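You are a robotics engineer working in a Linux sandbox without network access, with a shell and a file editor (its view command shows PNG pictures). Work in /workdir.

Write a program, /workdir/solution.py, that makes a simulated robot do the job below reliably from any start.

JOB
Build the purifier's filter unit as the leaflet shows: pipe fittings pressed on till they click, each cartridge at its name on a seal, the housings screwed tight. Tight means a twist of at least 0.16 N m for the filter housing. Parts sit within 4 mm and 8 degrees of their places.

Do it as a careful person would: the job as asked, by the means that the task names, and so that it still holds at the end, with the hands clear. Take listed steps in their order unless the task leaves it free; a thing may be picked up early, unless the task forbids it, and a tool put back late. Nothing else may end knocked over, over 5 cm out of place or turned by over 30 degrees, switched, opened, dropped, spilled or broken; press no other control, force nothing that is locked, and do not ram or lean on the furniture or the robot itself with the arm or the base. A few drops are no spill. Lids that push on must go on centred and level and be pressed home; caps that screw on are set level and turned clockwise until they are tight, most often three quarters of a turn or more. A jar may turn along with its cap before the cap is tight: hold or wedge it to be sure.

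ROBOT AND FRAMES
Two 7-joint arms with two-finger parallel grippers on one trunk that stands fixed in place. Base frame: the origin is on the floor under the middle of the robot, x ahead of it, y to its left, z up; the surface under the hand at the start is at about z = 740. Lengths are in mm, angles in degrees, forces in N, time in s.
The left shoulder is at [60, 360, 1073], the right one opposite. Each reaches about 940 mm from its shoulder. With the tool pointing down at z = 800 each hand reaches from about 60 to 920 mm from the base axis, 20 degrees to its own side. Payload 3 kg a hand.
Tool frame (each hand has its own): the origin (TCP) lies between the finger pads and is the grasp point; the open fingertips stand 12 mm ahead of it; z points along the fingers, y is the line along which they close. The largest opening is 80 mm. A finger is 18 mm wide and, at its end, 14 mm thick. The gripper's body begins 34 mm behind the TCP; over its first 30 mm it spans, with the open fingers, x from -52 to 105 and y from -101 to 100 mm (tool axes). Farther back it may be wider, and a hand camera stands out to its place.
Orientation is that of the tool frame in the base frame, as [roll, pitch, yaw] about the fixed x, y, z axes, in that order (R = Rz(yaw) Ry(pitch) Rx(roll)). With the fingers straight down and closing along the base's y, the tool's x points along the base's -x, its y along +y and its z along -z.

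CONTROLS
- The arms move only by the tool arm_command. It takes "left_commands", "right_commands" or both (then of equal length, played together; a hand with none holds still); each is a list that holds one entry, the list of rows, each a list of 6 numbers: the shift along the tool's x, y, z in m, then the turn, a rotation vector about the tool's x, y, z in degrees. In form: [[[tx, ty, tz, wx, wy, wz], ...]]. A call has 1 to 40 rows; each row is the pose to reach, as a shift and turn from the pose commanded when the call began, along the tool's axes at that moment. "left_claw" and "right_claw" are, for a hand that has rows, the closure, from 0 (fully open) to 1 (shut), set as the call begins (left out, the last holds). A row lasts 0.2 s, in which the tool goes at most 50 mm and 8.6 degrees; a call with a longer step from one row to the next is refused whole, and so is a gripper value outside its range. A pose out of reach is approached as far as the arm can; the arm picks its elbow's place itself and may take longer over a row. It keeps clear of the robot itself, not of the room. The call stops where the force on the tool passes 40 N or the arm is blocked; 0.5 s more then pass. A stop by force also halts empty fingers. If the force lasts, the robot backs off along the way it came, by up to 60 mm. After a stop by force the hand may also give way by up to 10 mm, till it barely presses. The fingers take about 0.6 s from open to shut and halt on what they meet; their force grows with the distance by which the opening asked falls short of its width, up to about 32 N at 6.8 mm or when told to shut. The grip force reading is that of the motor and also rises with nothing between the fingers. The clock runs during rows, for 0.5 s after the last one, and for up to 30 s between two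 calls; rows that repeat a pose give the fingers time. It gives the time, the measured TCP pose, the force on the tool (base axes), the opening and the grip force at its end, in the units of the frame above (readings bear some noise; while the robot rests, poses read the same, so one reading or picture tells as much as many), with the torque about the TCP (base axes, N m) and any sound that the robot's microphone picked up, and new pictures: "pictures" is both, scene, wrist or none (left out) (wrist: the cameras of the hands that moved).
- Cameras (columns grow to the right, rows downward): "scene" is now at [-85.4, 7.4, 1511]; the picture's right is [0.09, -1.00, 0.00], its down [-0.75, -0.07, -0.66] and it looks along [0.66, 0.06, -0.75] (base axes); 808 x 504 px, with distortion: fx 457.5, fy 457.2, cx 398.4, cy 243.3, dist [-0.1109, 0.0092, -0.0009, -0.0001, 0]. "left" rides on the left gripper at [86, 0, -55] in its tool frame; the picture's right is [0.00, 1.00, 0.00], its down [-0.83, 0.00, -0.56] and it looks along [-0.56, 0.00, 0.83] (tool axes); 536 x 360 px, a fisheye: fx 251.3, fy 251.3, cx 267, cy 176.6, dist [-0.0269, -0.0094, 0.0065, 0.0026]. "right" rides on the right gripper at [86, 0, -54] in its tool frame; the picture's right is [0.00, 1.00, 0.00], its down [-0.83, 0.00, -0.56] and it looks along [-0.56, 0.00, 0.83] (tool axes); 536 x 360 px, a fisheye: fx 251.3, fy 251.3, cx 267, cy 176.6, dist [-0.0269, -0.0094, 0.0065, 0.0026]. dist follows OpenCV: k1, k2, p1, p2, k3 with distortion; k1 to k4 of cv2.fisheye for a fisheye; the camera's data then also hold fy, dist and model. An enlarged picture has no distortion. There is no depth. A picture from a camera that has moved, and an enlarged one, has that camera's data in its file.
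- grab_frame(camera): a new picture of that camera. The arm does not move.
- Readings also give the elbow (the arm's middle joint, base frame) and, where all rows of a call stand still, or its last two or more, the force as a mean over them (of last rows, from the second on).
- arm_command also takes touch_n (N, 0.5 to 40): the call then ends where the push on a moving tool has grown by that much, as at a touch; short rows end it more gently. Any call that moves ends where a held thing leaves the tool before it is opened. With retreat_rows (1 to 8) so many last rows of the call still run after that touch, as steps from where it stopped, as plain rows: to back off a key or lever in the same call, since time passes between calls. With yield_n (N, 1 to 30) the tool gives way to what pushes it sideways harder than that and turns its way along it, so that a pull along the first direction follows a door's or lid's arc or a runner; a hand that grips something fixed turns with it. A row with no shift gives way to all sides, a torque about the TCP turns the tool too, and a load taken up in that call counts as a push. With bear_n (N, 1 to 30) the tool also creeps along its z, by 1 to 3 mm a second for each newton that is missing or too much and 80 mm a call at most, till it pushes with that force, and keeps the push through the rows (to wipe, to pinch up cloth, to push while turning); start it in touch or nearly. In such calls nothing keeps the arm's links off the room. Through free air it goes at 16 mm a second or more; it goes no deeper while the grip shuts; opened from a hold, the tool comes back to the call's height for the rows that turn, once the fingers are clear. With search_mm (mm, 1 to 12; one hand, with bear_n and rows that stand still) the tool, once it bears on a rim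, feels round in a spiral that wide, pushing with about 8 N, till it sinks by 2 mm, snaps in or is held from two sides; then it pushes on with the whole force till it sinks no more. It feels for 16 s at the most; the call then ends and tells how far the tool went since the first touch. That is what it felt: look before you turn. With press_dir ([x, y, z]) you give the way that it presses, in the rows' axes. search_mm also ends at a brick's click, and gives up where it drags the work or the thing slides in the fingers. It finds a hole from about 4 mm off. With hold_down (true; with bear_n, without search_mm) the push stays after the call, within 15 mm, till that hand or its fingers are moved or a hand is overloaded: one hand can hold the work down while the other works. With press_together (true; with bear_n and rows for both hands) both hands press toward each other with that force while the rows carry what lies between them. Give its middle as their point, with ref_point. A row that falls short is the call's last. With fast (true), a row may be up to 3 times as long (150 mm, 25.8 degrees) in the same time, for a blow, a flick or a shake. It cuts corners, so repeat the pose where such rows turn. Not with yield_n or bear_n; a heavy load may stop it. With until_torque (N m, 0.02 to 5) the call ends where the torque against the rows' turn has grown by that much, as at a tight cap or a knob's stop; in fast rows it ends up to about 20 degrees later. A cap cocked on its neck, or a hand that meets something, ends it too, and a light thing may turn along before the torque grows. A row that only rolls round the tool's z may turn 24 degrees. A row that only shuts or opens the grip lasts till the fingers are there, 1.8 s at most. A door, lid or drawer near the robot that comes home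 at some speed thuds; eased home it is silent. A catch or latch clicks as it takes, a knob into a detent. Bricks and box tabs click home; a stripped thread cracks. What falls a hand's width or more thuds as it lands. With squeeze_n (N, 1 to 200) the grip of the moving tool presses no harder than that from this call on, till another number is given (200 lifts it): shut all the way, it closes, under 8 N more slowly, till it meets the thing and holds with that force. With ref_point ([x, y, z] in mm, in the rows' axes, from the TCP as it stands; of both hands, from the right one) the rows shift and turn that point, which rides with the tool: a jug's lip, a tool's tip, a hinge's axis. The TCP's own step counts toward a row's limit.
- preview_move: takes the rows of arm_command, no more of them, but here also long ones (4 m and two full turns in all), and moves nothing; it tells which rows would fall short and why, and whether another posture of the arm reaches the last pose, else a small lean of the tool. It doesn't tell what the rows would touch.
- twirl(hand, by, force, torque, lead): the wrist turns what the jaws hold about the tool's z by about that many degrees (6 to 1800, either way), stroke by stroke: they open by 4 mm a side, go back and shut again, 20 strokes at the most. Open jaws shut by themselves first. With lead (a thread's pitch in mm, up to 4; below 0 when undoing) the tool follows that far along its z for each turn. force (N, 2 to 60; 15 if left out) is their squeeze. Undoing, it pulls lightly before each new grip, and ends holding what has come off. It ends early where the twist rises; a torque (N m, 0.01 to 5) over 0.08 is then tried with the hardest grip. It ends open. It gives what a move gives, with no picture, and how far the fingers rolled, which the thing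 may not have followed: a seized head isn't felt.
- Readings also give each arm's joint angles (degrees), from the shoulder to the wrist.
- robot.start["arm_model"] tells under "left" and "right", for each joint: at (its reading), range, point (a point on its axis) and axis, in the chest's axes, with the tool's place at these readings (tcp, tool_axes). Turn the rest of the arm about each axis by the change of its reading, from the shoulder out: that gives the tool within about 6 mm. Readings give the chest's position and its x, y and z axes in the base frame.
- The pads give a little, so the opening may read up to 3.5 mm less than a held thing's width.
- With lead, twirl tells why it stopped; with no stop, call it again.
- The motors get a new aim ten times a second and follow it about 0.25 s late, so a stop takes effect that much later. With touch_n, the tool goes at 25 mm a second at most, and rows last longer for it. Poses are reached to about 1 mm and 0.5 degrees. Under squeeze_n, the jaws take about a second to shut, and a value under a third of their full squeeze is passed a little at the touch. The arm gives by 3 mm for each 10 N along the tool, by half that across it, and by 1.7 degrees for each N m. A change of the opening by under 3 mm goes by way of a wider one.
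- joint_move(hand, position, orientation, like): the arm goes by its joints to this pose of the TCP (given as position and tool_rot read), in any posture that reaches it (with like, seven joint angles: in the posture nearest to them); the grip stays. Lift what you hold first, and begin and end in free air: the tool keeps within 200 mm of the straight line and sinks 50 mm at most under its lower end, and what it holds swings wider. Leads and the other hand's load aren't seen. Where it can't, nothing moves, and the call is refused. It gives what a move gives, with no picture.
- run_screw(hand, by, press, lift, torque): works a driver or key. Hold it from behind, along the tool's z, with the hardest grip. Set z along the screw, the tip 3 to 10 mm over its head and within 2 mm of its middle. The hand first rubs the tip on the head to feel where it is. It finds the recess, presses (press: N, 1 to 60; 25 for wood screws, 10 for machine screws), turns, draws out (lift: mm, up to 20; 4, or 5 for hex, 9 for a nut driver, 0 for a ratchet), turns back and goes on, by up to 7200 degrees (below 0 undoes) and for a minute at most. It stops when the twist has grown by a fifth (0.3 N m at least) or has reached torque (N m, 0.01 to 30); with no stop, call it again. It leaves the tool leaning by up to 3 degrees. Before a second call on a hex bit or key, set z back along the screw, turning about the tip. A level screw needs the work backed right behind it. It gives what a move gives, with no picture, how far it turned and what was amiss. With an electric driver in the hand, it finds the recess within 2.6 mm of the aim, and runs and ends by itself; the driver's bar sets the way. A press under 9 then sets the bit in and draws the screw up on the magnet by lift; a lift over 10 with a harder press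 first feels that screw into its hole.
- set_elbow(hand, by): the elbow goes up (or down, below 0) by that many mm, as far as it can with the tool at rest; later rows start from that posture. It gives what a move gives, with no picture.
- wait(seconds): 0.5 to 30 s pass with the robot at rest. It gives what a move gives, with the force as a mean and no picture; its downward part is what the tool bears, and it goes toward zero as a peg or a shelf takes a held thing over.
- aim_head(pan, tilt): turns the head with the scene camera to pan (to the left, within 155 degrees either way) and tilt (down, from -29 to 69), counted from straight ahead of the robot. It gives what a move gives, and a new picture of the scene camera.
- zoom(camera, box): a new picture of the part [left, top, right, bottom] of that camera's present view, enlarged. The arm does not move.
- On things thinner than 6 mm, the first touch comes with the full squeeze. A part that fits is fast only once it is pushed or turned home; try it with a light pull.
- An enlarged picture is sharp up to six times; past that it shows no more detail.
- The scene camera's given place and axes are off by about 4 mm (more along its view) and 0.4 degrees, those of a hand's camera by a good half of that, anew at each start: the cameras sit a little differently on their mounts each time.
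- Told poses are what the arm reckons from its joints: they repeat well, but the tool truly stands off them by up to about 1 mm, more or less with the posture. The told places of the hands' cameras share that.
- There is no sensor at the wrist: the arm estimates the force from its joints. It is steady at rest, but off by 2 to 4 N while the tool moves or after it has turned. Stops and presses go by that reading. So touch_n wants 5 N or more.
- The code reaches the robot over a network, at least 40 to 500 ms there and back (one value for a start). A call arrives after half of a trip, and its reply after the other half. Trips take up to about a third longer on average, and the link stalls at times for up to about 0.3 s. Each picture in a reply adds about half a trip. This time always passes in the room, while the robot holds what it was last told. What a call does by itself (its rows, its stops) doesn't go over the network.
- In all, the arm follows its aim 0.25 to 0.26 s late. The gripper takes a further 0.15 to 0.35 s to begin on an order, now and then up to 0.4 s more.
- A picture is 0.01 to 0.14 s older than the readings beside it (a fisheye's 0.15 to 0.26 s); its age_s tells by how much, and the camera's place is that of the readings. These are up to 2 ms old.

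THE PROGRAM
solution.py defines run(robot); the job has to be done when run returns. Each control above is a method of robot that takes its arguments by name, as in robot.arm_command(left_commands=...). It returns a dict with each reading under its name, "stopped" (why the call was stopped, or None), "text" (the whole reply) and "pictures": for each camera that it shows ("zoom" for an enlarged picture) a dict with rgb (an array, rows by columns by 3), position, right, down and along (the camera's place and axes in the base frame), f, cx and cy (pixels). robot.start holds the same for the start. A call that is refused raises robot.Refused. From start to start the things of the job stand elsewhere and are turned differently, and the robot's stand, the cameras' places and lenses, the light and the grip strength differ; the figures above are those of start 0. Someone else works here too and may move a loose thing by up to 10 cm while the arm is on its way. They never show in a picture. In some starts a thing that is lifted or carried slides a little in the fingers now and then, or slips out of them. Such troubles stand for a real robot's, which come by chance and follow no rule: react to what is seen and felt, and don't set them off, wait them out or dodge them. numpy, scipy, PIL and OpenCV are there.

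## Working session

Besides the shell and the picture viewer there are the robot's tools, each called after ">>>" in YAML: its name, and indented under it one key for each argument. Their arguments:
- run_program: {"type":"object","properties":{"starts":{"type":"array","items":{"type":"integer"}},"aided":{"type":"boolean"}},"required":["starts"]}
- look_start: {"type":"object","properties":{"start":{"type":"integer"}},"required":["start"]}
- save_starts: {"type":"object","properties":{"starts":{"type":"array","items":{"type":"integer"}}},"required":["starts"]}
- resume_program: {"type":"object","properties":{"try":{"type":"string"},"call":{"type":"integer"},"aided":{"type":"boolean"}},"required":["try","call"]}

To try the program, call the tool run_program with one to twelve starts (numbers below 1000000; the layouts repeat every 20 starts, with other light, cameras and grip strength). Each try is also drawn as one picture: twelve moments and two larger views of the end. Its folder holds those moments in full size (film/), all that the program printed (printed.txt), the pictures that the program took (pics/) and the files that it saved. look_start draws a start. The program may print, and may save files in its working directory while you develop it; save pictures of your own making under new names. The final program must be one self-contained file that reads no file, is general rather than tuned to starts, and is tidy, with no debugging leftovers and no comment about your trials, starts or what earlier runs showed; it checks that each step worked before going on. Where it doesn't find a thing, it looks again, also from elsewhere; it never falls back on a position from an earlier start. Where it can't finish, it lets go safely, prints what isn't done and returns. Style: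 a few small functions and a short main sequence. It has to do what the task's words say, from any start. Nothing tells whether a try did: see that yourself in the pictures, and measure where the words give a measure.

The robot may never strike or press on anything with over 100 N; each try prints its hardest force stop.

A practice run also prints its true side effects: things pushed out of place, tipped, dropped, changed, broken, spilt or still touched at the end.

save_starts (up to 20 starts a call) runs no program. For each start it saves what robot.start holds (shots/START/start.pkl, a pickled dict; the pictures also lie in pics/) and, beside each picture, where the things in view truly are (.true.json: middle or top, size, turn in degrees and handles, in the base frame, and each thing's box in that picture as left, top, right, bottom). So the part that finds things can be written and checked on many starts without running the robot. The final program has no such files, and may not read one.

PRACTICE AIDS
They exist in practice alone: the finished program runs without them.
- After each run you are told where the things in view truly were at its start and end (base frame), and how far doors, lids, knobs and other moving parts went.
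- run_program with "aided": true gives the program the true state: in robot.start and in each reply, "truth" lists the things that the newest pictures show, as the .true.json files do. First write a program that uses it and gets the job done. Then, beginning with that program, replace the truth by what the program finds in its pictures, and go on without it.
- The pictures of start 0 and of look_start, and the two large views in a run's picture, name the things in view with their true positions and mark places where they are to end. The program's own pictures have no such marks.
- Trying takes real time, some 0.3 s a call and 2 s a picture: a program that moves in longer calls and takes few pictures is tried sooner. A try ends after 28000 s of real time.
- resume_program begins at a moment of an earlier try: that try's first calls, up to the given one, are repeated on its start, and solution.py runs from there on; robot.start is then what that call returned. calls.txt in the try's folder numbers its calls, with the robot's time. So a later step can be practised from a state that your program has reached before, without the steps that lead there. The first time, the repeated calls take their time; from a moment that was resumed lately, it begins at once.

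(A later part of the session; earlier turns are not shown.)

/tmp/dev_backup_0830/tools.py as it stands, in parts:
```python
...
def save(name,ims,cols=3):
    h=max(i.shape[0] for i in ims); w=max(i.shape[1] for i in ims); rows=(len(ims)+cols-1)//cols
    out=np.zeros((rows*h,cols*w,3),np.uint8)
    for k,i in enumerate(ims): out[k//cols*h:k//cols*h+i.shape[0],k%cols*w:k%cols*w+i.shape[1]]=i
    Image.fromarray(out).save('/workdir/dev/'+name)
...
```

```bash
cd /workdir; sed -n 1310,1889p solution.py
```

```text
# ---------------------------------------------------------------- looking around

def around(pose, radius):
    return apply(shift(*pose[:3, 3]), ring(radius, count=8))


class Bench:
    """The arms and the head camera, and what is known of the table."""

    def __init__(self, robot):
        self.robot, self.world, self.head = robot, World(), Camera(robot, 'scene')
        self.arms = [Arm(robot, side) for side in ('left', 'right')]
        self.head_error, self.wide_view = np.eye(4), None

    def park(self, arms):
        for arm in arms:
            if np.linalg.norm(arm.pose[:3, 3] - arm.home[:3, 3]) > 10:
                arm.go(*route(self.world, arm, arm.home), gap=None if arm.load else 80)
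                if arm.askew() and not arm.load:
                    arm.unwind()

    def travel(self, arm, goal, gap=None):
        self.park(other for other in self.arms if other is not arm)
        arm.go(*route(self.world, arm, goal), gap=gap)

    def overview(self, reach=390):
        """The head camera's picture of the table around the base, with the arms out of the way."""
        self.park(self.arms)
        lens, middle = self.head.lens, self.world.base[1, 3]
        view = View(lens['rgb'], camera_pose(lens), lens['f'], (lens['cx'], lens['cy']))
        pixels = view.project(np.array([[x, middle + y, z] for y in (-reach, reach)
                                        for x, z in ((300, TABLE), (960, TABLE + 130))]))
        view = self.head.take(np.r_[pixels.min(0), pixels.max(0)])
        return view.placed(self.head_error @ view.pose)

    def first_survey(self):
        """Finds the base and the leaflet, and puts the three cameras in agreement."""
        world = self.world
        self.park(self.arms)
        middle = np.outer([0.27, 0.73], self.head.lens['rgb'].shape[1::-1]).ravel()
        for pan in (0, 25, -25):
            self.robot.aim_head(pan=pan, tilt=46)
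            if world.find_base(self.head.take(middle)):
                break
        else:
            raise Setback('the base is not in sight')
        self.head.lens = self.robot.aim_head(pan=bearing(world.base[:, 3]), tilt=50)['pictures']['scene']
        for arm in self.arms:
            lookout = world.base[:3, 3] + [-150, 60 * arm.outward, 250]
            self.travel(arm, shift(*lookout) @ pointing_down())
            world.find_base(arm.calibrate(), arm.screens())
        base, view = world.base, self.overview()
        world.find_base(view)
        self.head_error = shift(*(base - world.base)[:3, 3])
        view = view.placed(self.head_error @ view.pose)
        world.base, world.leaflet = base, find_leaflet(view, base)
        world.discover(view, [])
        world.map_table(view)
        self.wide_view = self.overview(600)

    def viewpoints(self, points):
        """Yields the arms and poses for a look from above, each with which of the points would show."""
        world = self.world
        places = world.base[:3, 3] + block((-250, -120, 0, 100), range(-500, 501, 100), [250])
        places = places[world.clear[world.cell(places)]]
        for place, yaw, arm in product(places, range(0, 360, 90), self.arms):
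            tool = shift(*place) @ pointing_down(yaw)
            if arm.reaches(tool, 10) and room(limbs(arm, tool, 80), LEAFLET, world.leaflet) > 15:
                view = View(np.empty((400, 400)), tool @ arm.eye, 300, (200, 200))
                screens = world.things() + [(finger_shape(80), tool), (PALM, tool)]
                yield arm, tool, unhidden(view, points, screens)

    def sweep(self):
        """Yields views with their screens: the head's, then the hands' of what the head can't see."""
        world, view = self.world, self.overview()
        if not world.find_base(view):
            raise Setback('the base is not in sight')
        yield view, []
        spots = np.vstack(world.ground(25, world.clear))
        spots = spots[np.abs(spots - world.base[:3, 3]).max(1) <= 400]
        spots = spots[np.all([shape.depth(apply(inverse(pose), spots + [0, 0, 8])) < -7
                              for shape, pose in world.things()], 0)]
        spots = spots[:, None] + ring(10, 8, count=4)
        unseen = spots[~unhidden(view, spots.reshape(-1, 3), world.things()).reshape(-1, 4).all(1)]
        for _ in range(10):
            options = [(arm, tool, shown.reshape(-1, 4).all(1))
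                       for arm, tool, shown in self.viewpoints(unseen.reshape(-1, 3))]
            arm, tool, shown = max(options, key=lambda option: option[2].sum())
            if shown.any():
                self.travel(arm, tool, gap=80)
                yield arm.look(unseen[shown].reshape(-1, 3)), arm.screens()
            unseen = unseen[~shown] if shown.any() and not shown.all() else spots

    def circle(self, part):
        """Views of the place where a part may lie, from three sides."""
        def merit(arm, tool, shown):
            way = (tool @ arm.eye)[:3, 3] - part.middle
            distance, rays = np.linalg.norm(way), [view.eye - part.middle for view in views]
            cosine = max((ray @ way / np.linalg.norm(ray) / distance for ray in rays), default=0)
            spread = np.degrees(np.arccos(min(1, cosine)))
            return 100 * shown.mean() + min(spread, 45) - distance / 8 - apart(arm.pose, tool) / 60

        shape, views = part.kind.shape, []
        options = list(self.viewpoints(apply(part.pose, shape.core)))
        for _ in range(3):
            arm, tool, _ = max(options, key=lambda option: merit(*option))
            self.travel(arm, tool, gap=80)
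            views.append(arm.look(part.middle + ring(shape.radius + 30, count=8)))
        return views

    def follow_up(self, guesses, promising, enough):
        """Looks closely at the most promising guesses, and takes those that are good enough."""
        world = self.world
        for guess in sorted(guesses, key=lambda guess: -guess.score)[:8]:
            if guess.part.kind in world.missing() and guess.part not in world.parts:
                if guess.eye is not None and guess.score > promising:
                    world.settle_guess(guess, self.circle(guess.part))
                others = [(part.kind.shape, part.pose) for part in world.parts]
                if guess.eye is None and guess.score > enough and world.intrusion(guess.part, others) < 9:
                    world.parts.append(guess.part)

    def find_all(self):
        """Finds the missing parts; after a setback, also those that have fallen or rolled away."""
        world, guesses, seen = self.world, [], []
        for view, screens in self.sweep():
            seen.append((view, screens))
            world.review(view, screens)
            if world.setbacks:
                world.add_guesses(guesses, view, screens, world.clear)
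                self.follow_up(guesses, 0.62, 0.62)
            if not world.missing():
                return
        self.follow_up(guesses, 0.3, 0.62)
        if world.missing() and world.setbacks:
            wide = self.overview(600)
            for view, screens in seen + [(wide, [])]:
                world.add_guesses(guesses, view, screens, world.changes(self.wide_view, wide))
            self.follow_up(guesses, 0.3, 0.62)
        self.follow_up(guesses, 1.0, 0.42)
        if world.missing():
            raise Setback('not found: ' + ', '.join(kind.name for kind in world.missing()))


# ---------------------------------------------------------------- handling parts

def close_in(bench, plan):
    """Comes down around the part, looking twice on the way, and grips it."""
    world, arm, part, kind = bench.world, plan.arm, plan.part, plan.part.kind
    bench.travel(arm, part.pose @ plan.grip.pose, gap=plan.grip.width + FINGER_ROOM)
    for radius, above in ((130, 25), (40, 0)):
        view = arm.look(np.vstack([around(part.pose, radius), corners(kind.shape, part.pose)]))
        if kind is BOSS and not world.find_base(view, arm.screens()):
            raise Setback('the base is gone')
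        if kind is not BOSS and world.relocate(part, view, arm.screens()) < 0.3:
            world.forget(part)
            raise Setback(f'the {kind.name} is not where it was')
        world.review(view, arm.screens(), but=part)
        stance = rate(world, arm, part, part.pose, plan.grip, margin=-3 if part.astray else 1)
        if stance.cost == np.inf or stance.blockers:
            raise Setback('things stand otherwise than planned')
        arm.go(raised(stance.tool, arm.pose[2, 3]), step=15)
        if arm.feel(shift(z=above) @ stance.tool, 8) and arm.pose[2, 3] > stance.tool[2, 3] + 4:
            world.bumps.append(stance.tool)
            world.parts.remove(part)
            raise Setback('the hand met something')
    arm.squeeze()
    if not -(plan.grip.width / 2 if part.astray else 4) < arm.gap - plan.grip.width < 5:
        world.forget(part)
        raise Setback('the fingers missed the part')


def pick_up(bench, plan):
    close_in(bench, plan)
    world, arm = bench.world, plan.arm
    world.parts.remove(plan.part)
    world.carried, world.bumps = plan.part.kind, []
    arm.load, arm.width = Part(plan.part.kind, inverse(plan.grip.pose)), arm.gap
    arm.go(shift(z=20) @ arm.pose, step=10)


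def measure_load(arm, view):
    """Finds how the part sits between the fingers, also if it has slid or swung there.

    An elbow is seen along its spout, which tells less about its turn than the pads beside it do.
    """
    if not arm.holds():
        raise Setback('the part has slipped out')
    kind, view = arm.load.kind, view.placed(arm.eye)
    screens = [(finger_shape(round(arm.gap)), np.eye(4)), (PALM, np.eye(4))]

    def settle(pose, handicap=0.0):
        spread = [2, 1, 2, 0.5, 1.5, 3 if kind.period == 180 else 0]
        pose, support = fit([(view, kind.shape)], pose, spread, 3, np.zeros(3), screens)
        return support - handicap, pose

    fits = [settle(arm.load.pose)]
    if fits[0][0] < 0.8:
        small, tries = coarse(view, np.zeros(3), 1.2), []
        offsets = block(np.arange(-12, 13, 1.5), [0], np.arange(-6, 19, 1.5))
        for swing in range(-24, 25, 4):
            pose = turn(y=swing) @ arm.load.pose
            score = likeness(small, kind.shape, kind.colour, pose, offsets, screens)
            tries.append((score.max(), shift(*offsets[score.argmax()]) @ pose))
        fits += [settle(pose, 0.1) for pose in leading(tries, 3)]
    arm.load.pose = highest(fits)[1]


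def check_base(world, arm, view, pivot):
    """Makes sure that the base is about where it was, and learns its place more exactly."""
    before = world.base
    if not world.track_base(view, arm.screens(), pivot):
        arm.go(raised(arm.pose, TABLE + 280))
        world.find_base(arm.look(around(before, 250)), arm.screens())
    elif apart(world.base, before) < 12:
        return
    raise Setback('the base is not where it was')


def line_up(bench, arm, goal, above, on_base):
    """Brings the held part to so far over its goal, which may be given in the base's frame.

    Returns the tool pose at which the part would be at the goal.
    """
    world, shape = bench.world, arm.load.kind.shape

    def place():
        return world.base @ goal if on_base else goal

    bench.travel(arm, shift(z=above + 10) @ place() @ arm.grip.pose)
    for radius in (120, 55):
        view = arm.look(np.vstack([around(place(), radius), corners(shape, arm.pose @ arm.load.pose)]))
        measure_load(arm, view)
        if on_base:
            check_base(world, arm, view, place()[:3, 3])
        world.review(view, arm.screens())
        stance = rate(world, arm, arm.load, place(), arm.grip, margin=1 if on_base else -2)
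        if stance.cost == np.inf or stance.blockers:
            raise Setback('the way down is blocked')
        arm.go(raised(stance.tool, arm.pose[2, 3]), step=15)
        if radius > 100 and arm.feel(shift(z=above) @ stance.tool, 8):
            raise Setback('the part met something')
    return stance.tool


def let_go(bench, arm, seat=None):
    """Opens the fingers and lifts them off; returns the part as it now stands, and a view of it."""
    world, kind = bench.world, arm.load.kind
    pose = settled(kind, arm.pose @ arm.load.pose, 25) if seat is None else world.base @ seat
    part = Part(kind, pose, seat)
    arm.set_gap(arm.width + FINGER_ROOM)
    arm.load = world.carried = None
    world.parts.append(part)
    arm.go(shift(z=30) @ arm.pose, step=15)
    return part, arm.look(np.vstack([around(part.pose, 50), corners(kind.shape, part.pose)]))


def put_down(bench, arm, spot):
    tool = line_up(bench, arm, spot, 12, on_base=False)
    arm.feel(shift(z=-2) @ tool, 5)
    bench.world.review(let_go(bench, arm)[1], arm.screens())


def drag_base(bench, plan, slide):
    """Grips the base by a boss and slides it over the table."""
    world, arm = bench.world, plan.arm
    world.parts.append(plan.part)
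    try:
        close_in(bench, plan)
    finally:
        world.parts = [part for part in world.parts if part is not plan.part]
    arm.feel(slide @ arm.pose, 25)
    world.move_base(standing(arm.pose @ inverse(plan.part.seat @ plan.grip.pose)))
    arm.set_gap(plan.grip.width + FINGER_ROOM)
    bench.travel(arm, arm.pose)
    if not world.find_base(arm.look(corners(BASE, world.base)), arm.screens()):
        raise Setback('the base is not where it was')


def recover(bench):
    """Frees the hands after a setback: what one still holds is set down on the table."""
    world = bench.world
    for arm in bench.arms:
        if arm.load and arm.holds():
            goals = onto_table(free_spots(world, [arm], arm.load), arm.load.kind)(arm.grip)
            stance = best_goal(world, arm, arm.load, arm.grip, goals)
            if stance.tool is None:
                raise Setback('there is no room to set the part down')
            put_down(bench, arm, stance.tool @ arm.load.pose)
        arm.load = None
        if arm.pose[2, 3] < hover_height(world, arm.pose) - 5:
            arm.set_gap(min(80, round(arm.gap) + FINGER_ROOM))
            arm.go(raised(arm.pose, hover_height(world, arm.pose)), step=15)
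    world.carried = None


# ---------------------------------------------------------------- making room

def best_plan(bench, plans):
    """The cheapest of the plans that the robot says it can follow, or None."""
    for plan in sorted(plans, key=lambda plan: plan.cost)[:6]:
        bench.park(arm for arm in bench.arms if arm is not plan.arm or arm.askew())
        ends = [plan.part.pose @ plan.grip.pose, plan.goal @ plan.grip.pose]
        height = hover_height(bench.world, ends[0], plan.part.kind.shape.top)
        if plan.arm.can_follow([raised(end, z) for end in ends for z in (height, end[2, 3], height)]):
            return plan
    return None


def clear_plan(bench, make_plans, avoid=()):
    """A plan with nothing in its way, or None; first sets aside the loose parts that hinder it."""
    for _ in range(6):
        plan = best_plan(bench, make_plans())
        if plan is None or not plan.blockers:
            return plan
        hands = [(HAND, pose @ plan.grip.pose) for pose in (plan.part.pose, plan.goal)]
        tallest = max(plan.blockers, key=lambda part: part.kind.shape.top)
        if len(bench.world.waiting) > 3 or not set_aside(bench, tallest, list(avoid) + hands):
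            break
    raise Setback('the way cannot be cleared')


def set_aside(bench, part, avoid=()):
    """Stands a loose part on a free spot that both arms reach; says whether there was a way."""
    world, kind = bench.world, part.kind

    def plans():
        grips = fallen_grips(part)
        if part.pose[2, 2] > 0.999:
            last_resorts = [(cost + 300, group) for cost, group in grips]
            grips = list(upright_grips(kind, kind.grips, TILTS)) + last_resorts
        goals = onto_table(free_spots(world, bench.arms, part, avoid), kind)
        return plan_move(world, bench.arms, part, grips, goals) if part in world.parts else []

    world.waiting.append(part)
    try:
        plan = clear_plan(bench, plans, avoid)
    finally:
        world.waiting.pop()
    if plan:
        pick_up(bench, plan)
        put_down(bench, plan.arm, plan.goal)
    return plan is not None


def pull_base(bench, distance):
    """Clears the table before the base and slides the base so far toward the robot."""
    world, slide = bench.world, shift(-distance)
    if world.base[0, 3] - distance < 570:
        raise Setback('there is no room to draw the base nearer')
    way = [(BASE, shift(-along) @ world.base) for along in np.linspace(0, distance, 4)[1:]]
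    for part in sorted(world.loose(), key=lambda part: -part.kind.shape.top):
        if room(way, part.kind.shape, part.pose) < 15 and not set_aside(bench, part, way):
            raise Setback(f'the {part.kind.name} is in the way of the base')

    def plans():
        for x, yaw in product(POSTS[1:3], range(0, 180, 45)):
            seat = shift(x, POST_ROW) @ turn(z=yaw)
            boss = Part(BOSS, world.base @ seat, seat)
            grips = upright_grips(BOSS, BOSS.grips, TILTS)
            for plan in plan_move(world, bench.arms, boss, grips, onto(boss.pose, BOSS)):
                sweep = [(HAND, place @ seat @ plan.grip.pose) for _, place in way]
                met = [part for part in world.loose() if room(sweep, part.kind.shape, part.pose) < MARGIN]
                yield replace(plan, cost=plan.cost + BLOCKED * len(met), blockers=plan.blockers + met)

    plan = clear_plan(bench, plans, way)
    if plan is None:
        raise Setback('the base cannot be gripped')
    drag_base(bench, plan, slide)


def restore_order(bench):
    """Finds every part, and stands up those that have fallen."""
    world = bench.world
    for _ in range(6):
        if world.missing():
            bench.find_all()
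        astray = [part for part in world.parts if part.astray]
        if not astray:
            return
        if not any(set_aside(bench, part) for part in astray):
            pull_base(bench, 45)
    raise Setback('a part does not stay upright')


def upright_arms(bench, place, stretch=712):
    """The arms that can stand upright over a housing at this place."""
    tool = raised(place @ pointing_down(), TABLE + DECK + 2 * BOWL.top + 22)
    return [arm for arm in bench.arms if arm.stretch(tool) < stretch]


def fetch_base(bench):
    """Makes sure that an upright hand can stand over each of the base's posts."""
    def within_reach(pull, stretch=702):
        base = shift(-pull) @ bench.world.base
        return all(upright_arms(bench, base @ seat, stretch) for seat in HOUSING.seats)

    if not within_reach(0):
        pull_base(bench, next(filter(within_reach, range(0, 150, 5)), 150) + 12)
    if not within_reach(0, 707):
        raise Setback('the base did not come near enough')


def plan_fitting(bench, kind, seat):
    """A free way for a part of this kind to its seat, if need be after moving it or the base."""
    world = bench.world

    def plans(parts):
        place = world.base @ seat
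        arms = upright_arms(bench, place) if kind is HOUSING else bench.arms
        grips = list(upright_grips(kind, kind.grips[:1], TILTS[:5]))
        return [plan for part in parts for plan in plan_move(world, arms, part, grips, onto(place, kind))]

    for _ in range(4):
        plan = clear_plan(bench, lambda: plans(world.loose(kind)))
        if plan:
            return plan
        seat_is_open = plans([Part(kind, world.base @ seat)])
        if not (seat_is_open and any(set_aside(bench, part) for part in world.loose(kind))):
            pull_base(bench, 45)
    raise Setback('no grasp leads to the seat')


# ---------------------------------------------------------------- the steps of the job

TIGHT = 0.22  # N m: the 0.16 that the job asks for, and some to spare for the reading's noise


def push_on(arm, tool, force, slack):
    """Presses the held part down its pin or post, feeling for the hole if it stays too high."""
    def is_down():
        return arm.clicked() or arm.pose[2, 3] - tool[2, 3] < slack

    arm.heard = ''
    arm.feel(shift(z=-1) @ tool, 6)
    arm.press(force)
    if not is_down():
        arm.press(force, search_mm=4)
    if not is_down():
        raise Setback('the part does not go on')


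def click_home(arm, tool):
    """Makes sure that a fitting has clicked and stays fast when the fingers open.

    One that has tipped in the fingers rights itself on its pin, and is then pressed again.
    """
    for _ in range(4):
        arm.set_gap(arm.width + 8)
        if arm.clicked():
            return
        arm.go(shift(z=1.5) @ tool, step=5)
        arm.squeeze()
        arm.press(20)
    if not arm.clicked():
        raise Setback('no click was heard')


def is_seated(world, arm, part, view):
    """Whether the hand's view shows the part all the way down on its seat."""
    screens = world.things(part) + arm.screens()
    pose, support = fit([(view, part.kind.shape)], part.pose, [1, 1, 5, 0, 0, 0], 6, screens=screens)
    return support > 0.4 and pose[2, 3] - part.pose[2, 3] < 4


def install(bench, kind, seat):
    """Brings a part of this kind to its seat and presses it on; returns the part."""
    world, plan = bench.world, plan_fitting(bench, kind, seat)
    arm, goal = plan.arm, inverse(world.base) @ plan.goal
    pick_up(bench, plan)
    entry = (POST_TOP if kind is SEAL or kind in CARTRIDGES else BOSS_TOP) - seat[2, 3]
    tool = line_up(bench, arm, goal, entry + 7, on_base=True)
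    push_on(arm, tool, 20 if kind in FITTINGS else 7, 10 if kind is HOUSING else 3.5)
    if apart(arm.pose, tool) > 3:
        dragged = shift(*(arm.pose - tool)[:2, 3])
        world.move_base(dragged @ world.base)
        tool = dragged @ tool
    if kind in FITTINGS:
        click_home(arm, tool)
    part, view = let_go(bench, arm, goal)
    world.track_base(view, arm.screens(), part.middle)
    if kind in [SEAL] + CARTRIDGES and not is_seated(world, arm, part, view):
        world.parts.remove(part)
        raise Setback(f'the {kind.name} is not on its seat')
    return part


def stroke(arm, cap, angle):
    """Grips the cap and turns it clockwise; returns by how much, and the twist that it then bore."""
    width = HOUSING.grips[0].width
    arm.go(shift(*cap[:2, 3], max(arm.pose[2, 3], cap[2, 3]) + 0.5) @ pointing_down(arm.yaw), step=10)
    twist = arm.twist(arm.pose)
    if twist - angle < -140 and arm.roll(twist - min(140, angle - 60), 22):
        raise Setback('the hand met something while turning back')
    arm.squeeze()
    if abs(arm.gap - width) > 4:
        raise Setback('the fingers missed the cap')
    twist = arm.twist(arm.pose)
    arm.roll(angle, 15 if angle > 100 else 7, bear_n=6)
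    turned, torque = twist - arm.twist(arm.pose), arm.torque
    arm.set_gap(width + 10)
    return turned, torque - arm.torque


def turn_till_tight(arm, part):
    """Turns a housing to the end of its thread, and on in short strokes till it is felt to be tight."""
    for _ in range(12):
        angle = np.clip(THREAD_ANGLE + 20 - part.turned, 20, 280)
        turned, torque = stroke(arm, part.pose @ HOUSING.grips[0].pose, angle)
        part.turned += turned
        if part.turned > THREAD_ANGLE and torque > TIGHT:
            print(f'the housing bears a twist of {torque:.2f} N m')
            return
    raise Setback('the housing does not get tight')


def screw_tight(bench, part):
    """Screws down a housing that has been set on its thread."""
    world, grip = bench.world, HOUSING.grips[0]
    arm = min(upright_arms(bench, part.pose, 722), key=lambda arm: apart(arm.pose, part.pose), default=None)
    if arm is None:
        pull_base(bench, 45)
        raise Setback('the housing was out of reach')
    over = shift(*apply(part.pose, grip.pose[:3, 3])) @ pointing_down(arm.yaw)
    if apart(arm.pose, over) > 30:
        bench.travel(arm, over, gap=grip.width + FINGER_ROOM)
        check_base(world, arm, arm.look(around(part.pose, 120)), part.pose[:3, 3])
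    cap = part.pose @ grip.pose
    arm.go(shift(*cap[:2, 3], arm.pose[2, 3]) @ pointing_down(arm.yaw), step=15)
    proud = THREAD_HEIGHT * max(0, 1 - part.turned / THREAD_ANGLE)
    arm.feel(raised(arm.pose, cap[2, 3] + proud), 8)
    turn_till_tight(arm, part)
    arm.set_gap(grip.width + FINGER_ROOM)
    arm.go(shift(z=30) @ arm.pose, step=15)
    view = arm.look(np.vstack([around(part.pose, 50), corners(BOWL, part.pose)]))
    world.fit_base(view, arm.screens(), world.base, 3, part.middle)
    if not is_seated(world, arm, part, view):
        raise Setback('the housing is not all the way down')


def persist(bench, step, *arguments):
    """Does a step, and again after each setback, several times at most."""
    world = bench.world
    for world.setbacks in range(10):
        try:
            recover(bench)
            if world.leaflet is None:
                bench.first_survey()
            if world.setbacks:
                bench.find_all()
            restore_order(bench)
            return step(bench, *arguments)
        except Exception as setback:
            print('setback:', setback)
    raise Setback('too many setbacks')


def withdraw(bench):
    """Sets down what is still held, and takes the hands clear."""
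    for _ in range(4):
        try:
            recover(bench)
            return bench.park(bench.arms)
        except Exception as setback:
            print('setback:', setback)


def run(robot):
    bench = Bench(robot)
    to_do = [(kind, seat) for kind in KINDS for seat in kind.seats]
    try:
        persist(bench, fetch_base)
        while to_do:
            part = persist(bench, install, *to_do[0])
            if part.kind is HOUSING:
                persist(bench, screw_tight, part)
            print('fitted:', to_do.pop(0)[0].name)
    except Setback as setback:
        print(f'stopped ({setback}); not fitted:', ', '.join(kind.name for kind, _ in to_do))
    finally:
        withdraw(bench)
```

```bash
cd /workdir; python - <<'E'
from PIL import Image, ImageDraw
names=['203','206','211','215','218','272','275','317','320','360','363','406','410','247','249','238']
W=400
im=Image.new('RGB',(W*4,W*4))
for i,n in enumerate(names):
    p=Image.open(f'runs/032_start710/pics/{n}_zoom.png').convert('RGB'); p.thumbnail((W,W))
    ImageDraw.Draw(p).text((4,4),n,fill=(255,255,0))
    im.paste(p,(i%4*W,i//4*W))
im.save('/tmp/m710.png')
E
```

```text
(no output)
```

View /tmp/m710.png

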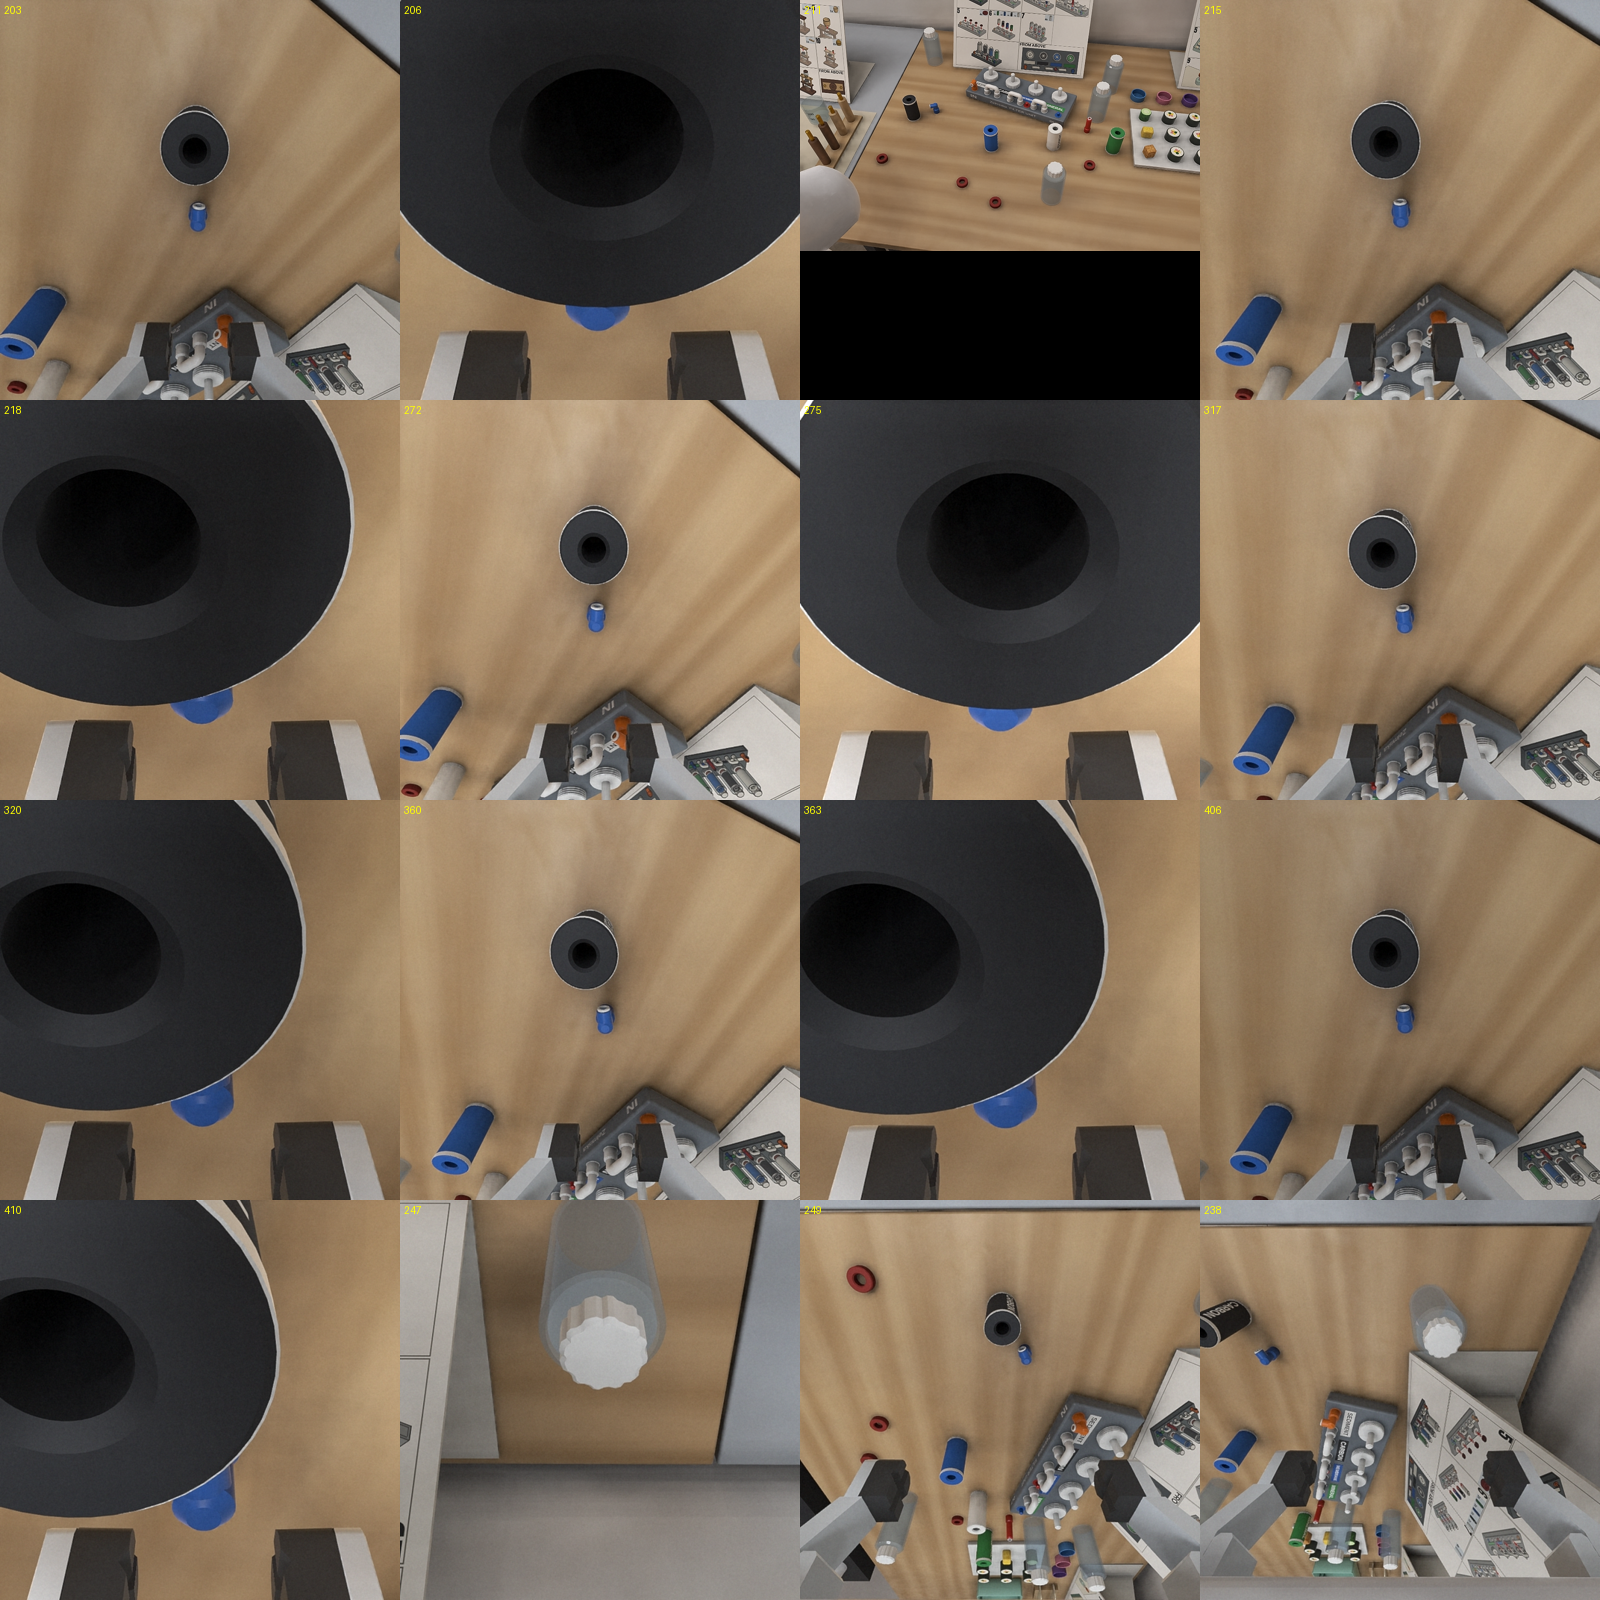

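```bash
cd /workdir; ls runs/032_start705; grep -v -E "s (arm_command|zoom|preview_move)$" runs/032_start705/calls.txt | head; cat dev/build.sh; ls dev; sed -n 1090,1308p solution.py
```

```text
calls.txt
film
film.png
pics
printed.txt
solution.py
3 10.5 s aim_head
5 12.6 s aim_head
#!/bin/bash
cd /workdir; cat dev/p[1-9]_*.py > solution.py
if [ -n "$1" ]; then sed "s/__LIMIT__/$1/" dev/hook.py >> solution.py; fi
python3 -c "import solution" && wc -l solution.py
a.png
all.py
b.png
build.sh
c.png
cam.py
e1.py
e2.py
e3.py
e4.py
e5.py
e6.py
f0.png
f10.png
f13.png
f9.png
hook.py
hook_askew.py
hook_drop.py
hook_inspect.py
hook_resume.py
lg.py
lib0.py
m0.png
m1.png
m2.png
m3.png
m4.png
mont.py
o1.txt
o2.txt
p1_geometry.py
p2_vision.py
p3_finding.py
p4_world.py
p5_arm.py
p6_planning.py
p7_work.py
p8_handling.py
p9_steps.py
resume.sh
sim.py
sim2.py
simall.sh
sub.py
t1.py
t10.py
t11.py
t12.py
t13.py
t14.py
t15.py
t16.py
t17.py
t18.py
t19.py
t2.py
t20.py
t21.py
t22.py
t23.py
t24.py
t25.py
t26.py
t27.py
t28.py
t29.py
t3.py
t30.py
t31.py
t32.py
t33.py
t34.py
t35.py
t36.py
t37.py
t38.py
t39.py
t4.py
t40.py
t41.py
t42.py
t43.py
t44.py
t45.py
t46.py
t47.py
t48.py
t5.py
t6.py
t7.py
t8.py
t9.py
tools.py
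v.py
worlds.pkl
worlds.py
FOREARM = Shape([lathe((-65, 35), (-35, 68), (35, 68), (65, 35))])


@dataclass
class Stance:
    """A tool pose for gripping a part, with its cost and the loose parts that are in its way."""
    cost: float = np.inf
    tool: np.ndarray = None
    blockers: list = ()


@dataclass
class Plan:
    """How one arm takes a part to a goal."""
    cost: float = np.inf
    arm: Arm = None
    part: Part = None
    grip: Grip = None
    goal: np.ndarray = None
    blockers: list = ()


def upright_grips(kind, grips, tilts):
    """Groups of grips on an upright part, from each side that it allows, each group with its cost."""
    yaws = range(0, 360, 180 if kind.period else 15)
    for grip, tilt in product(grips, tilts):
        tips = 12 * np.cos(np.radians(tilt)) + 9 * np.sin(np.radians(abs(tilt)))
        place = raised(grip.pose, max(grip.pose[2, 3], kind.ledge + tips + 1.5))
        poses = [place @ pointing_down(yaw, tilt) @ shift(z=-grip.short) for yaw in yaws]
        yield abs(tilt) + 35 * grips.index(grip), [Grip(pose, grip.width) for pose in poses]


def holds_on(part):
    """Yields the cost, a level frame and the width for each way of closing on a fallen part.

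    The kind's own holds come first; any grip around the middle serves to get it out of a corner.
    """
    kind = part.kind
    for hold, offset in product(kind.holds, range(0, 360, 20)):
        place = part.pose @ hold.pose
        line = place[:3, 1] if kind.period else np.cross(place[:3, 2], [0, 0, 1])
        frame = shift(*place[:3, 3]) @ turn(z=bearing(line) - 90 + offset)
        along = abs(frame[:3, 1] @ place[:3, :3]).clip(0, 1)
        skew = np.degrees(np.arccos(along[1]) if kind.period else np.arcsin(along[2]))
        if skew < 28:
            yield 20 * round(skew / 7), frame, hold.width
    for offset, aside in product(range(0, 360, 15), (0, -7, 7)):
        frame = shift(*part.middle) @ turn(z=bearing(part.pose[:, 2]) + offset)
        span = apply(inverse(frame) @ part.pose, kind.shape.corners)[:, 1]
        if np.ptp(span) < 73:
            cost = 300 + 5 * abs(aside) + 30 * (offset % 90 > 0)
            yield cost, frame @ shift(aside, (span.min() + span.max()) / 2), np.ptp(span)


def fallen_grips(part):
    """Groups of grips on a fallen part, with the fingers closing level, each group with its cost."""
    floor, groups = lowest(part.kind.shape, part.pose) + 1.5, {}
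    for (cost, frame, width), tilt, lift in product(holds_on(part), (0, -20, 20, -35, -50), (0, 5, 10, 16)):
        tool = frame @ pointing_down(0, tilt)
        tool = shift(z=lift + max(0, floor - lowest(finger_shape(0), tool))) @ tool
        if tool[2, 3] - frame[2, 3] < 11 + min(width, part.kind.shape.high[1] * 2) / 6:
            key = cost + abs(tilt) / 4 + 5 * lift, tilt, cost < 300 and width
            groups.setdefault(key, []).append(Grip(inverse(part.pose) @ tool, width))
    return [(key[0], groups[key]) for key in sorted(groups)]


def landings(kind, grip):
    """The best two ways to leave a held part on the floor at the origin, with their costs.

    It is to stand upright, or nearly so; failing that it is laid flat, to be gripped anew.
    """
    options = []
    for tilt in range(-70, 71):
        pose = resting(kind.shape, pointing_down(0, tilt) @ inverse(grip.pose))
        tool, lean = pose @ grip.pose, leaning(kind, pose)
        drop = max(0, 0.5 - lowest(finger_shape(0), tool), MARGIN + 2 - lowest(HAND, tool))
        if drop < 10 and (lean < 20 or abs(lean - 90) < 30):
            cost = 3 * lean if lean < 20 else 150 + 2 * apply(pose, kind.shape.centre)[2]
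            options.append((cost + 4 * drop + abs(tilt) / 4, tilt, shift(z=drop) @ pose))
    options.sort(key=lambda option: option[0])
    others = [option for option in options if abs(option[1]) < abs(options[0][1]) - 10]
    return [(cost, pose) for cost, _, pose in options[:1] + others[:1]]


def onto(seat, kind):
    """The goals at which a part sits on this seat, whatever the grip."""
    return lambda grip: [(0, seat @ turn(z=yaw)) for yaw in range(0, 360, kind.period or 15)]


def onto_table(spots, kind):
    """The goals on these spots of the table that a given grip allows."""
    return lambda grip: [(cost, spot @ turn(z=yaw) @ pose) for cost, pose in landings(kind, grip)
                         for spot in spots for yaw in range(0, 360, 30)]


def hover_height(world, tool, hanging=12):
    """The height from which the hand, and what hangs so far below it, pass over every part."""
    tops = [corners(part.kind.shape, part.pose)[:, 2].max() for part in world.parts]
    return max(tops + [TABLE + BOWL.top]) + 18 + max(hanging, tool[2, 3] - lowest(HAND, tool))


def limbs(arm, tool, gap):
    """The shapes and poses of the fingers, the hand, and the forearm wherever the wrist may swing."""
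    wrist = arm.wrist(tool)
    inward = (arm.shoulder - wrist) / arm.stretch(tool)
    forearm = [wrist + inward * 90, wrist + inward * 180] + [arm.wrist(tool, s) for s in (-35, 0, 35)]
    hand = [(finger_shape(round(gap)), shift(z=MARGIN) @ tool), (HAND, tool)]
    return hand + [(FOREARM, shift(*point)) for point in forearm]


def room(bodies, shape, pose):
    """How far a thing stays from the nearest of these bodies."""
    return -max(overlap(shape, pose, *body) for body in bodies)


def rate(world, arm, part, pose, grip, margin=MARGIN):
    """The stance that grips the part at this pose; it costs more near things, limits and past bumps.

    Parts that themselves wait for a free way must not be in it. After setbacks the costs are
    shuffled, so that other ways get their turn.
    """
    tool = pose @ grip.pose
    hover = raised(tool, hover_height(world, tool, tool[2, 3] - lowest(part.kind.shape, pose)))
    if not (arm.reaches(tool, margin) and arm.reaches(hover, margin)):
        return Stance()
    bodies = limbs(arm, tool, grip.width + FINGER_ROOM)
    bodies += [(finger_shape(round(grip.width) - 4), bodies[0][1])] if margin <= 0 else []
    others = [other for other in world.loose() if other not in [part] + world.waiting]
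    rooms = [room(bodies, *thing) for thing in world.things(part, *others)]
    if min(rooms + [lowest(*body) - TABLE for body in bodies[:2]]) < margin:
        return Stance()
    rooms = [room(bodies, other.kind.shape, other.pose) for other in others] + rooms
    blockers = [other for other, left in zip(others, rooms) if left < margin]
    hand = np.vstack([apply(place, shape.skin[::4]) for shape, place in bodies[:2]])
    strange = np.clip(1 - (hand[:, 2] - TABLE) / 150, 0, 1) * ~world.clear[world.cell(hand)]
    screens = [(other.kind.shape, other.pose) for other in world.parts
               if other not in [part] + blockers and 30 < apart(other.pose, pose) < 130]
    view = View(np.empty((400, 400)), shift(z=25) @ tool @ arm.eye, 200, (200, 200))
    bumps = sum(apart(tool @ shift(z=-60), old @ shift(z=-60)) < 30 for old in world.bumps)
    cost = (BLOCKED * (len(blockers) + 4 * bumps) + 1.5 * (18 - np.clip(min(rooms), MARGIN, 18))
            + 600 * strange.mean() + 50 * (1 - in_sight(view, part.kind.shape, pose, screens))
            + 4 * (arm.twist(tool) / 100) ** 2
            + np.interp(arm.stretch(tool), [660, 705, 725], [0, 10, 110]))
    return Stance(cost + 25 * world.setbacks * world.dice.random(), tool, blockers)


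def cheapest(options, default):
    return min(options, key=lambda option: option.cost, default=default)


def best_goal(world, arm, part, grip, goals):
    """The cheapest stance that leaves the part at one of the (cost, pose) goals."""
    best = Stance()
    for cost, pose in goals:
        stance = rate(world, arm, part, pose, grip) if cost < best.cost else Stance()
        best = cheapest([best, replace(stance, cost=stance.cost + cost)], best)
    return best


def plan_move(world, arms, part, grips, goals):
    """Ways for one arm to take the part by one of the grips to one of the goals for that grip."""
    plans, margin = [], 0 if part.astray else MARGIN
    for (extra, group), arm in product(grips, arms):
        limit = cheapest(plans, Plan()).cost + 20 - extra
        if limit < 20 or room([(HAND, group[0].pose)], part.kind.shape, np.eye(4)) < 3:
            continue
        picks = [(rate(world, arm, part, part.pose, grip, margin), grip) for grip in group]
        for pick, grip in sorted(picks, key=lambda entry: entry[0].cost)[:1 if len(group) > 4 else 2]:
            place = best_goal(world, arm, part, grip, goals(grip)) if pick.cost < limit else Stance()
            if place.cost < np.inf:
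                cost = pick.cost + place.cost + extra + 0.03 * apart(pick.tool, place.tool)
                goal = place.tool @ inverse(grip.pose)
                plans.append(Plan(cost, arm, part, grip, goal, pick.blockers + place.blockers))
    return plans


def free_spots(world, arms, part, avoid=()):
    """A few places on bare table that both arms reach, as far as can be from all other things."""
    space = 10 * ndimage.distance_transform_edt(world.clear.reshape(world.side, -1)).ravel()
    for shape, pose in world.things(part) + list(avoid):
        away = cKDTree(apply(pose, shape.skin)[:, :2]).query(world.spots[:, :2])[0]
        space = np.minimum(space, away + (25 if shape.top < 40 else 0))
    far = np.max([np.hypot(*(world.spots - arm.shoulder)[:, :2].T) for arm in arms], 0)
    merit = np.minimum(space, 140) - 0.5 * np.maximum(far - 690, 0)
    merit[(space < part.kind.shape.high[0] + 42) | (world.spots[:, 0] < 320)] = -np.inf
    poses = []
    while len(poses) < 3 and merit.max() > -np.inf:
        best = world.spots[merit.argmax()]
        poses.append(shift(*best))
        merit[np.linalg.norm(world.spots - best, axis=1) < 90] = -np.inf
    return poses


def passing_height(world, arm, tool, skyline):
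    """How high the tool has to be here: an empty hand stays high, a part just clears things."""
    def bodies(pose):
        load = [(arm.load.kind.shape, pose @ arm.load.pose)] if arm.load else []
        return limbs(arm, pose, arm.gap if load else 80) + load

    height = hover_height(world, tool)
    if arm.load:
        points = np.vstack([apply(pose, shape.skin) for shape, pose in bodies(tool)])
        height = tool[2, 3] + 18 + (skyline[world.cell(points)] - points[:, 2]).max()
    while (world.leaflet is not None and height < 1200
           and room(bodies(raised(tool, height)), LEAFLET, world.leaflet) < 8):
        height += 20
    return height


def route(world, arm, goal):
    """Waypoints up, across and to over the goal; the corners are given twice, to keep them sharp."""
    skyline = world.skyline()
    start, end = (raised(pose, max(pose[2, 3], passing_height(world, arm, pose, skyline)))
                  for pose in (arm.pose, goal))
    poses = [start] + arm.path(start, end, 30)
    heights = [max(pose[2, 3], passing_height(world, arm, pose, skyline)) for pose in poses]
    poses = list(map(raised, poses, ndimage.maximum_filter1d(heights, 3)))
    return poses[:1] + poses + poses[-1:] + [end]
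```

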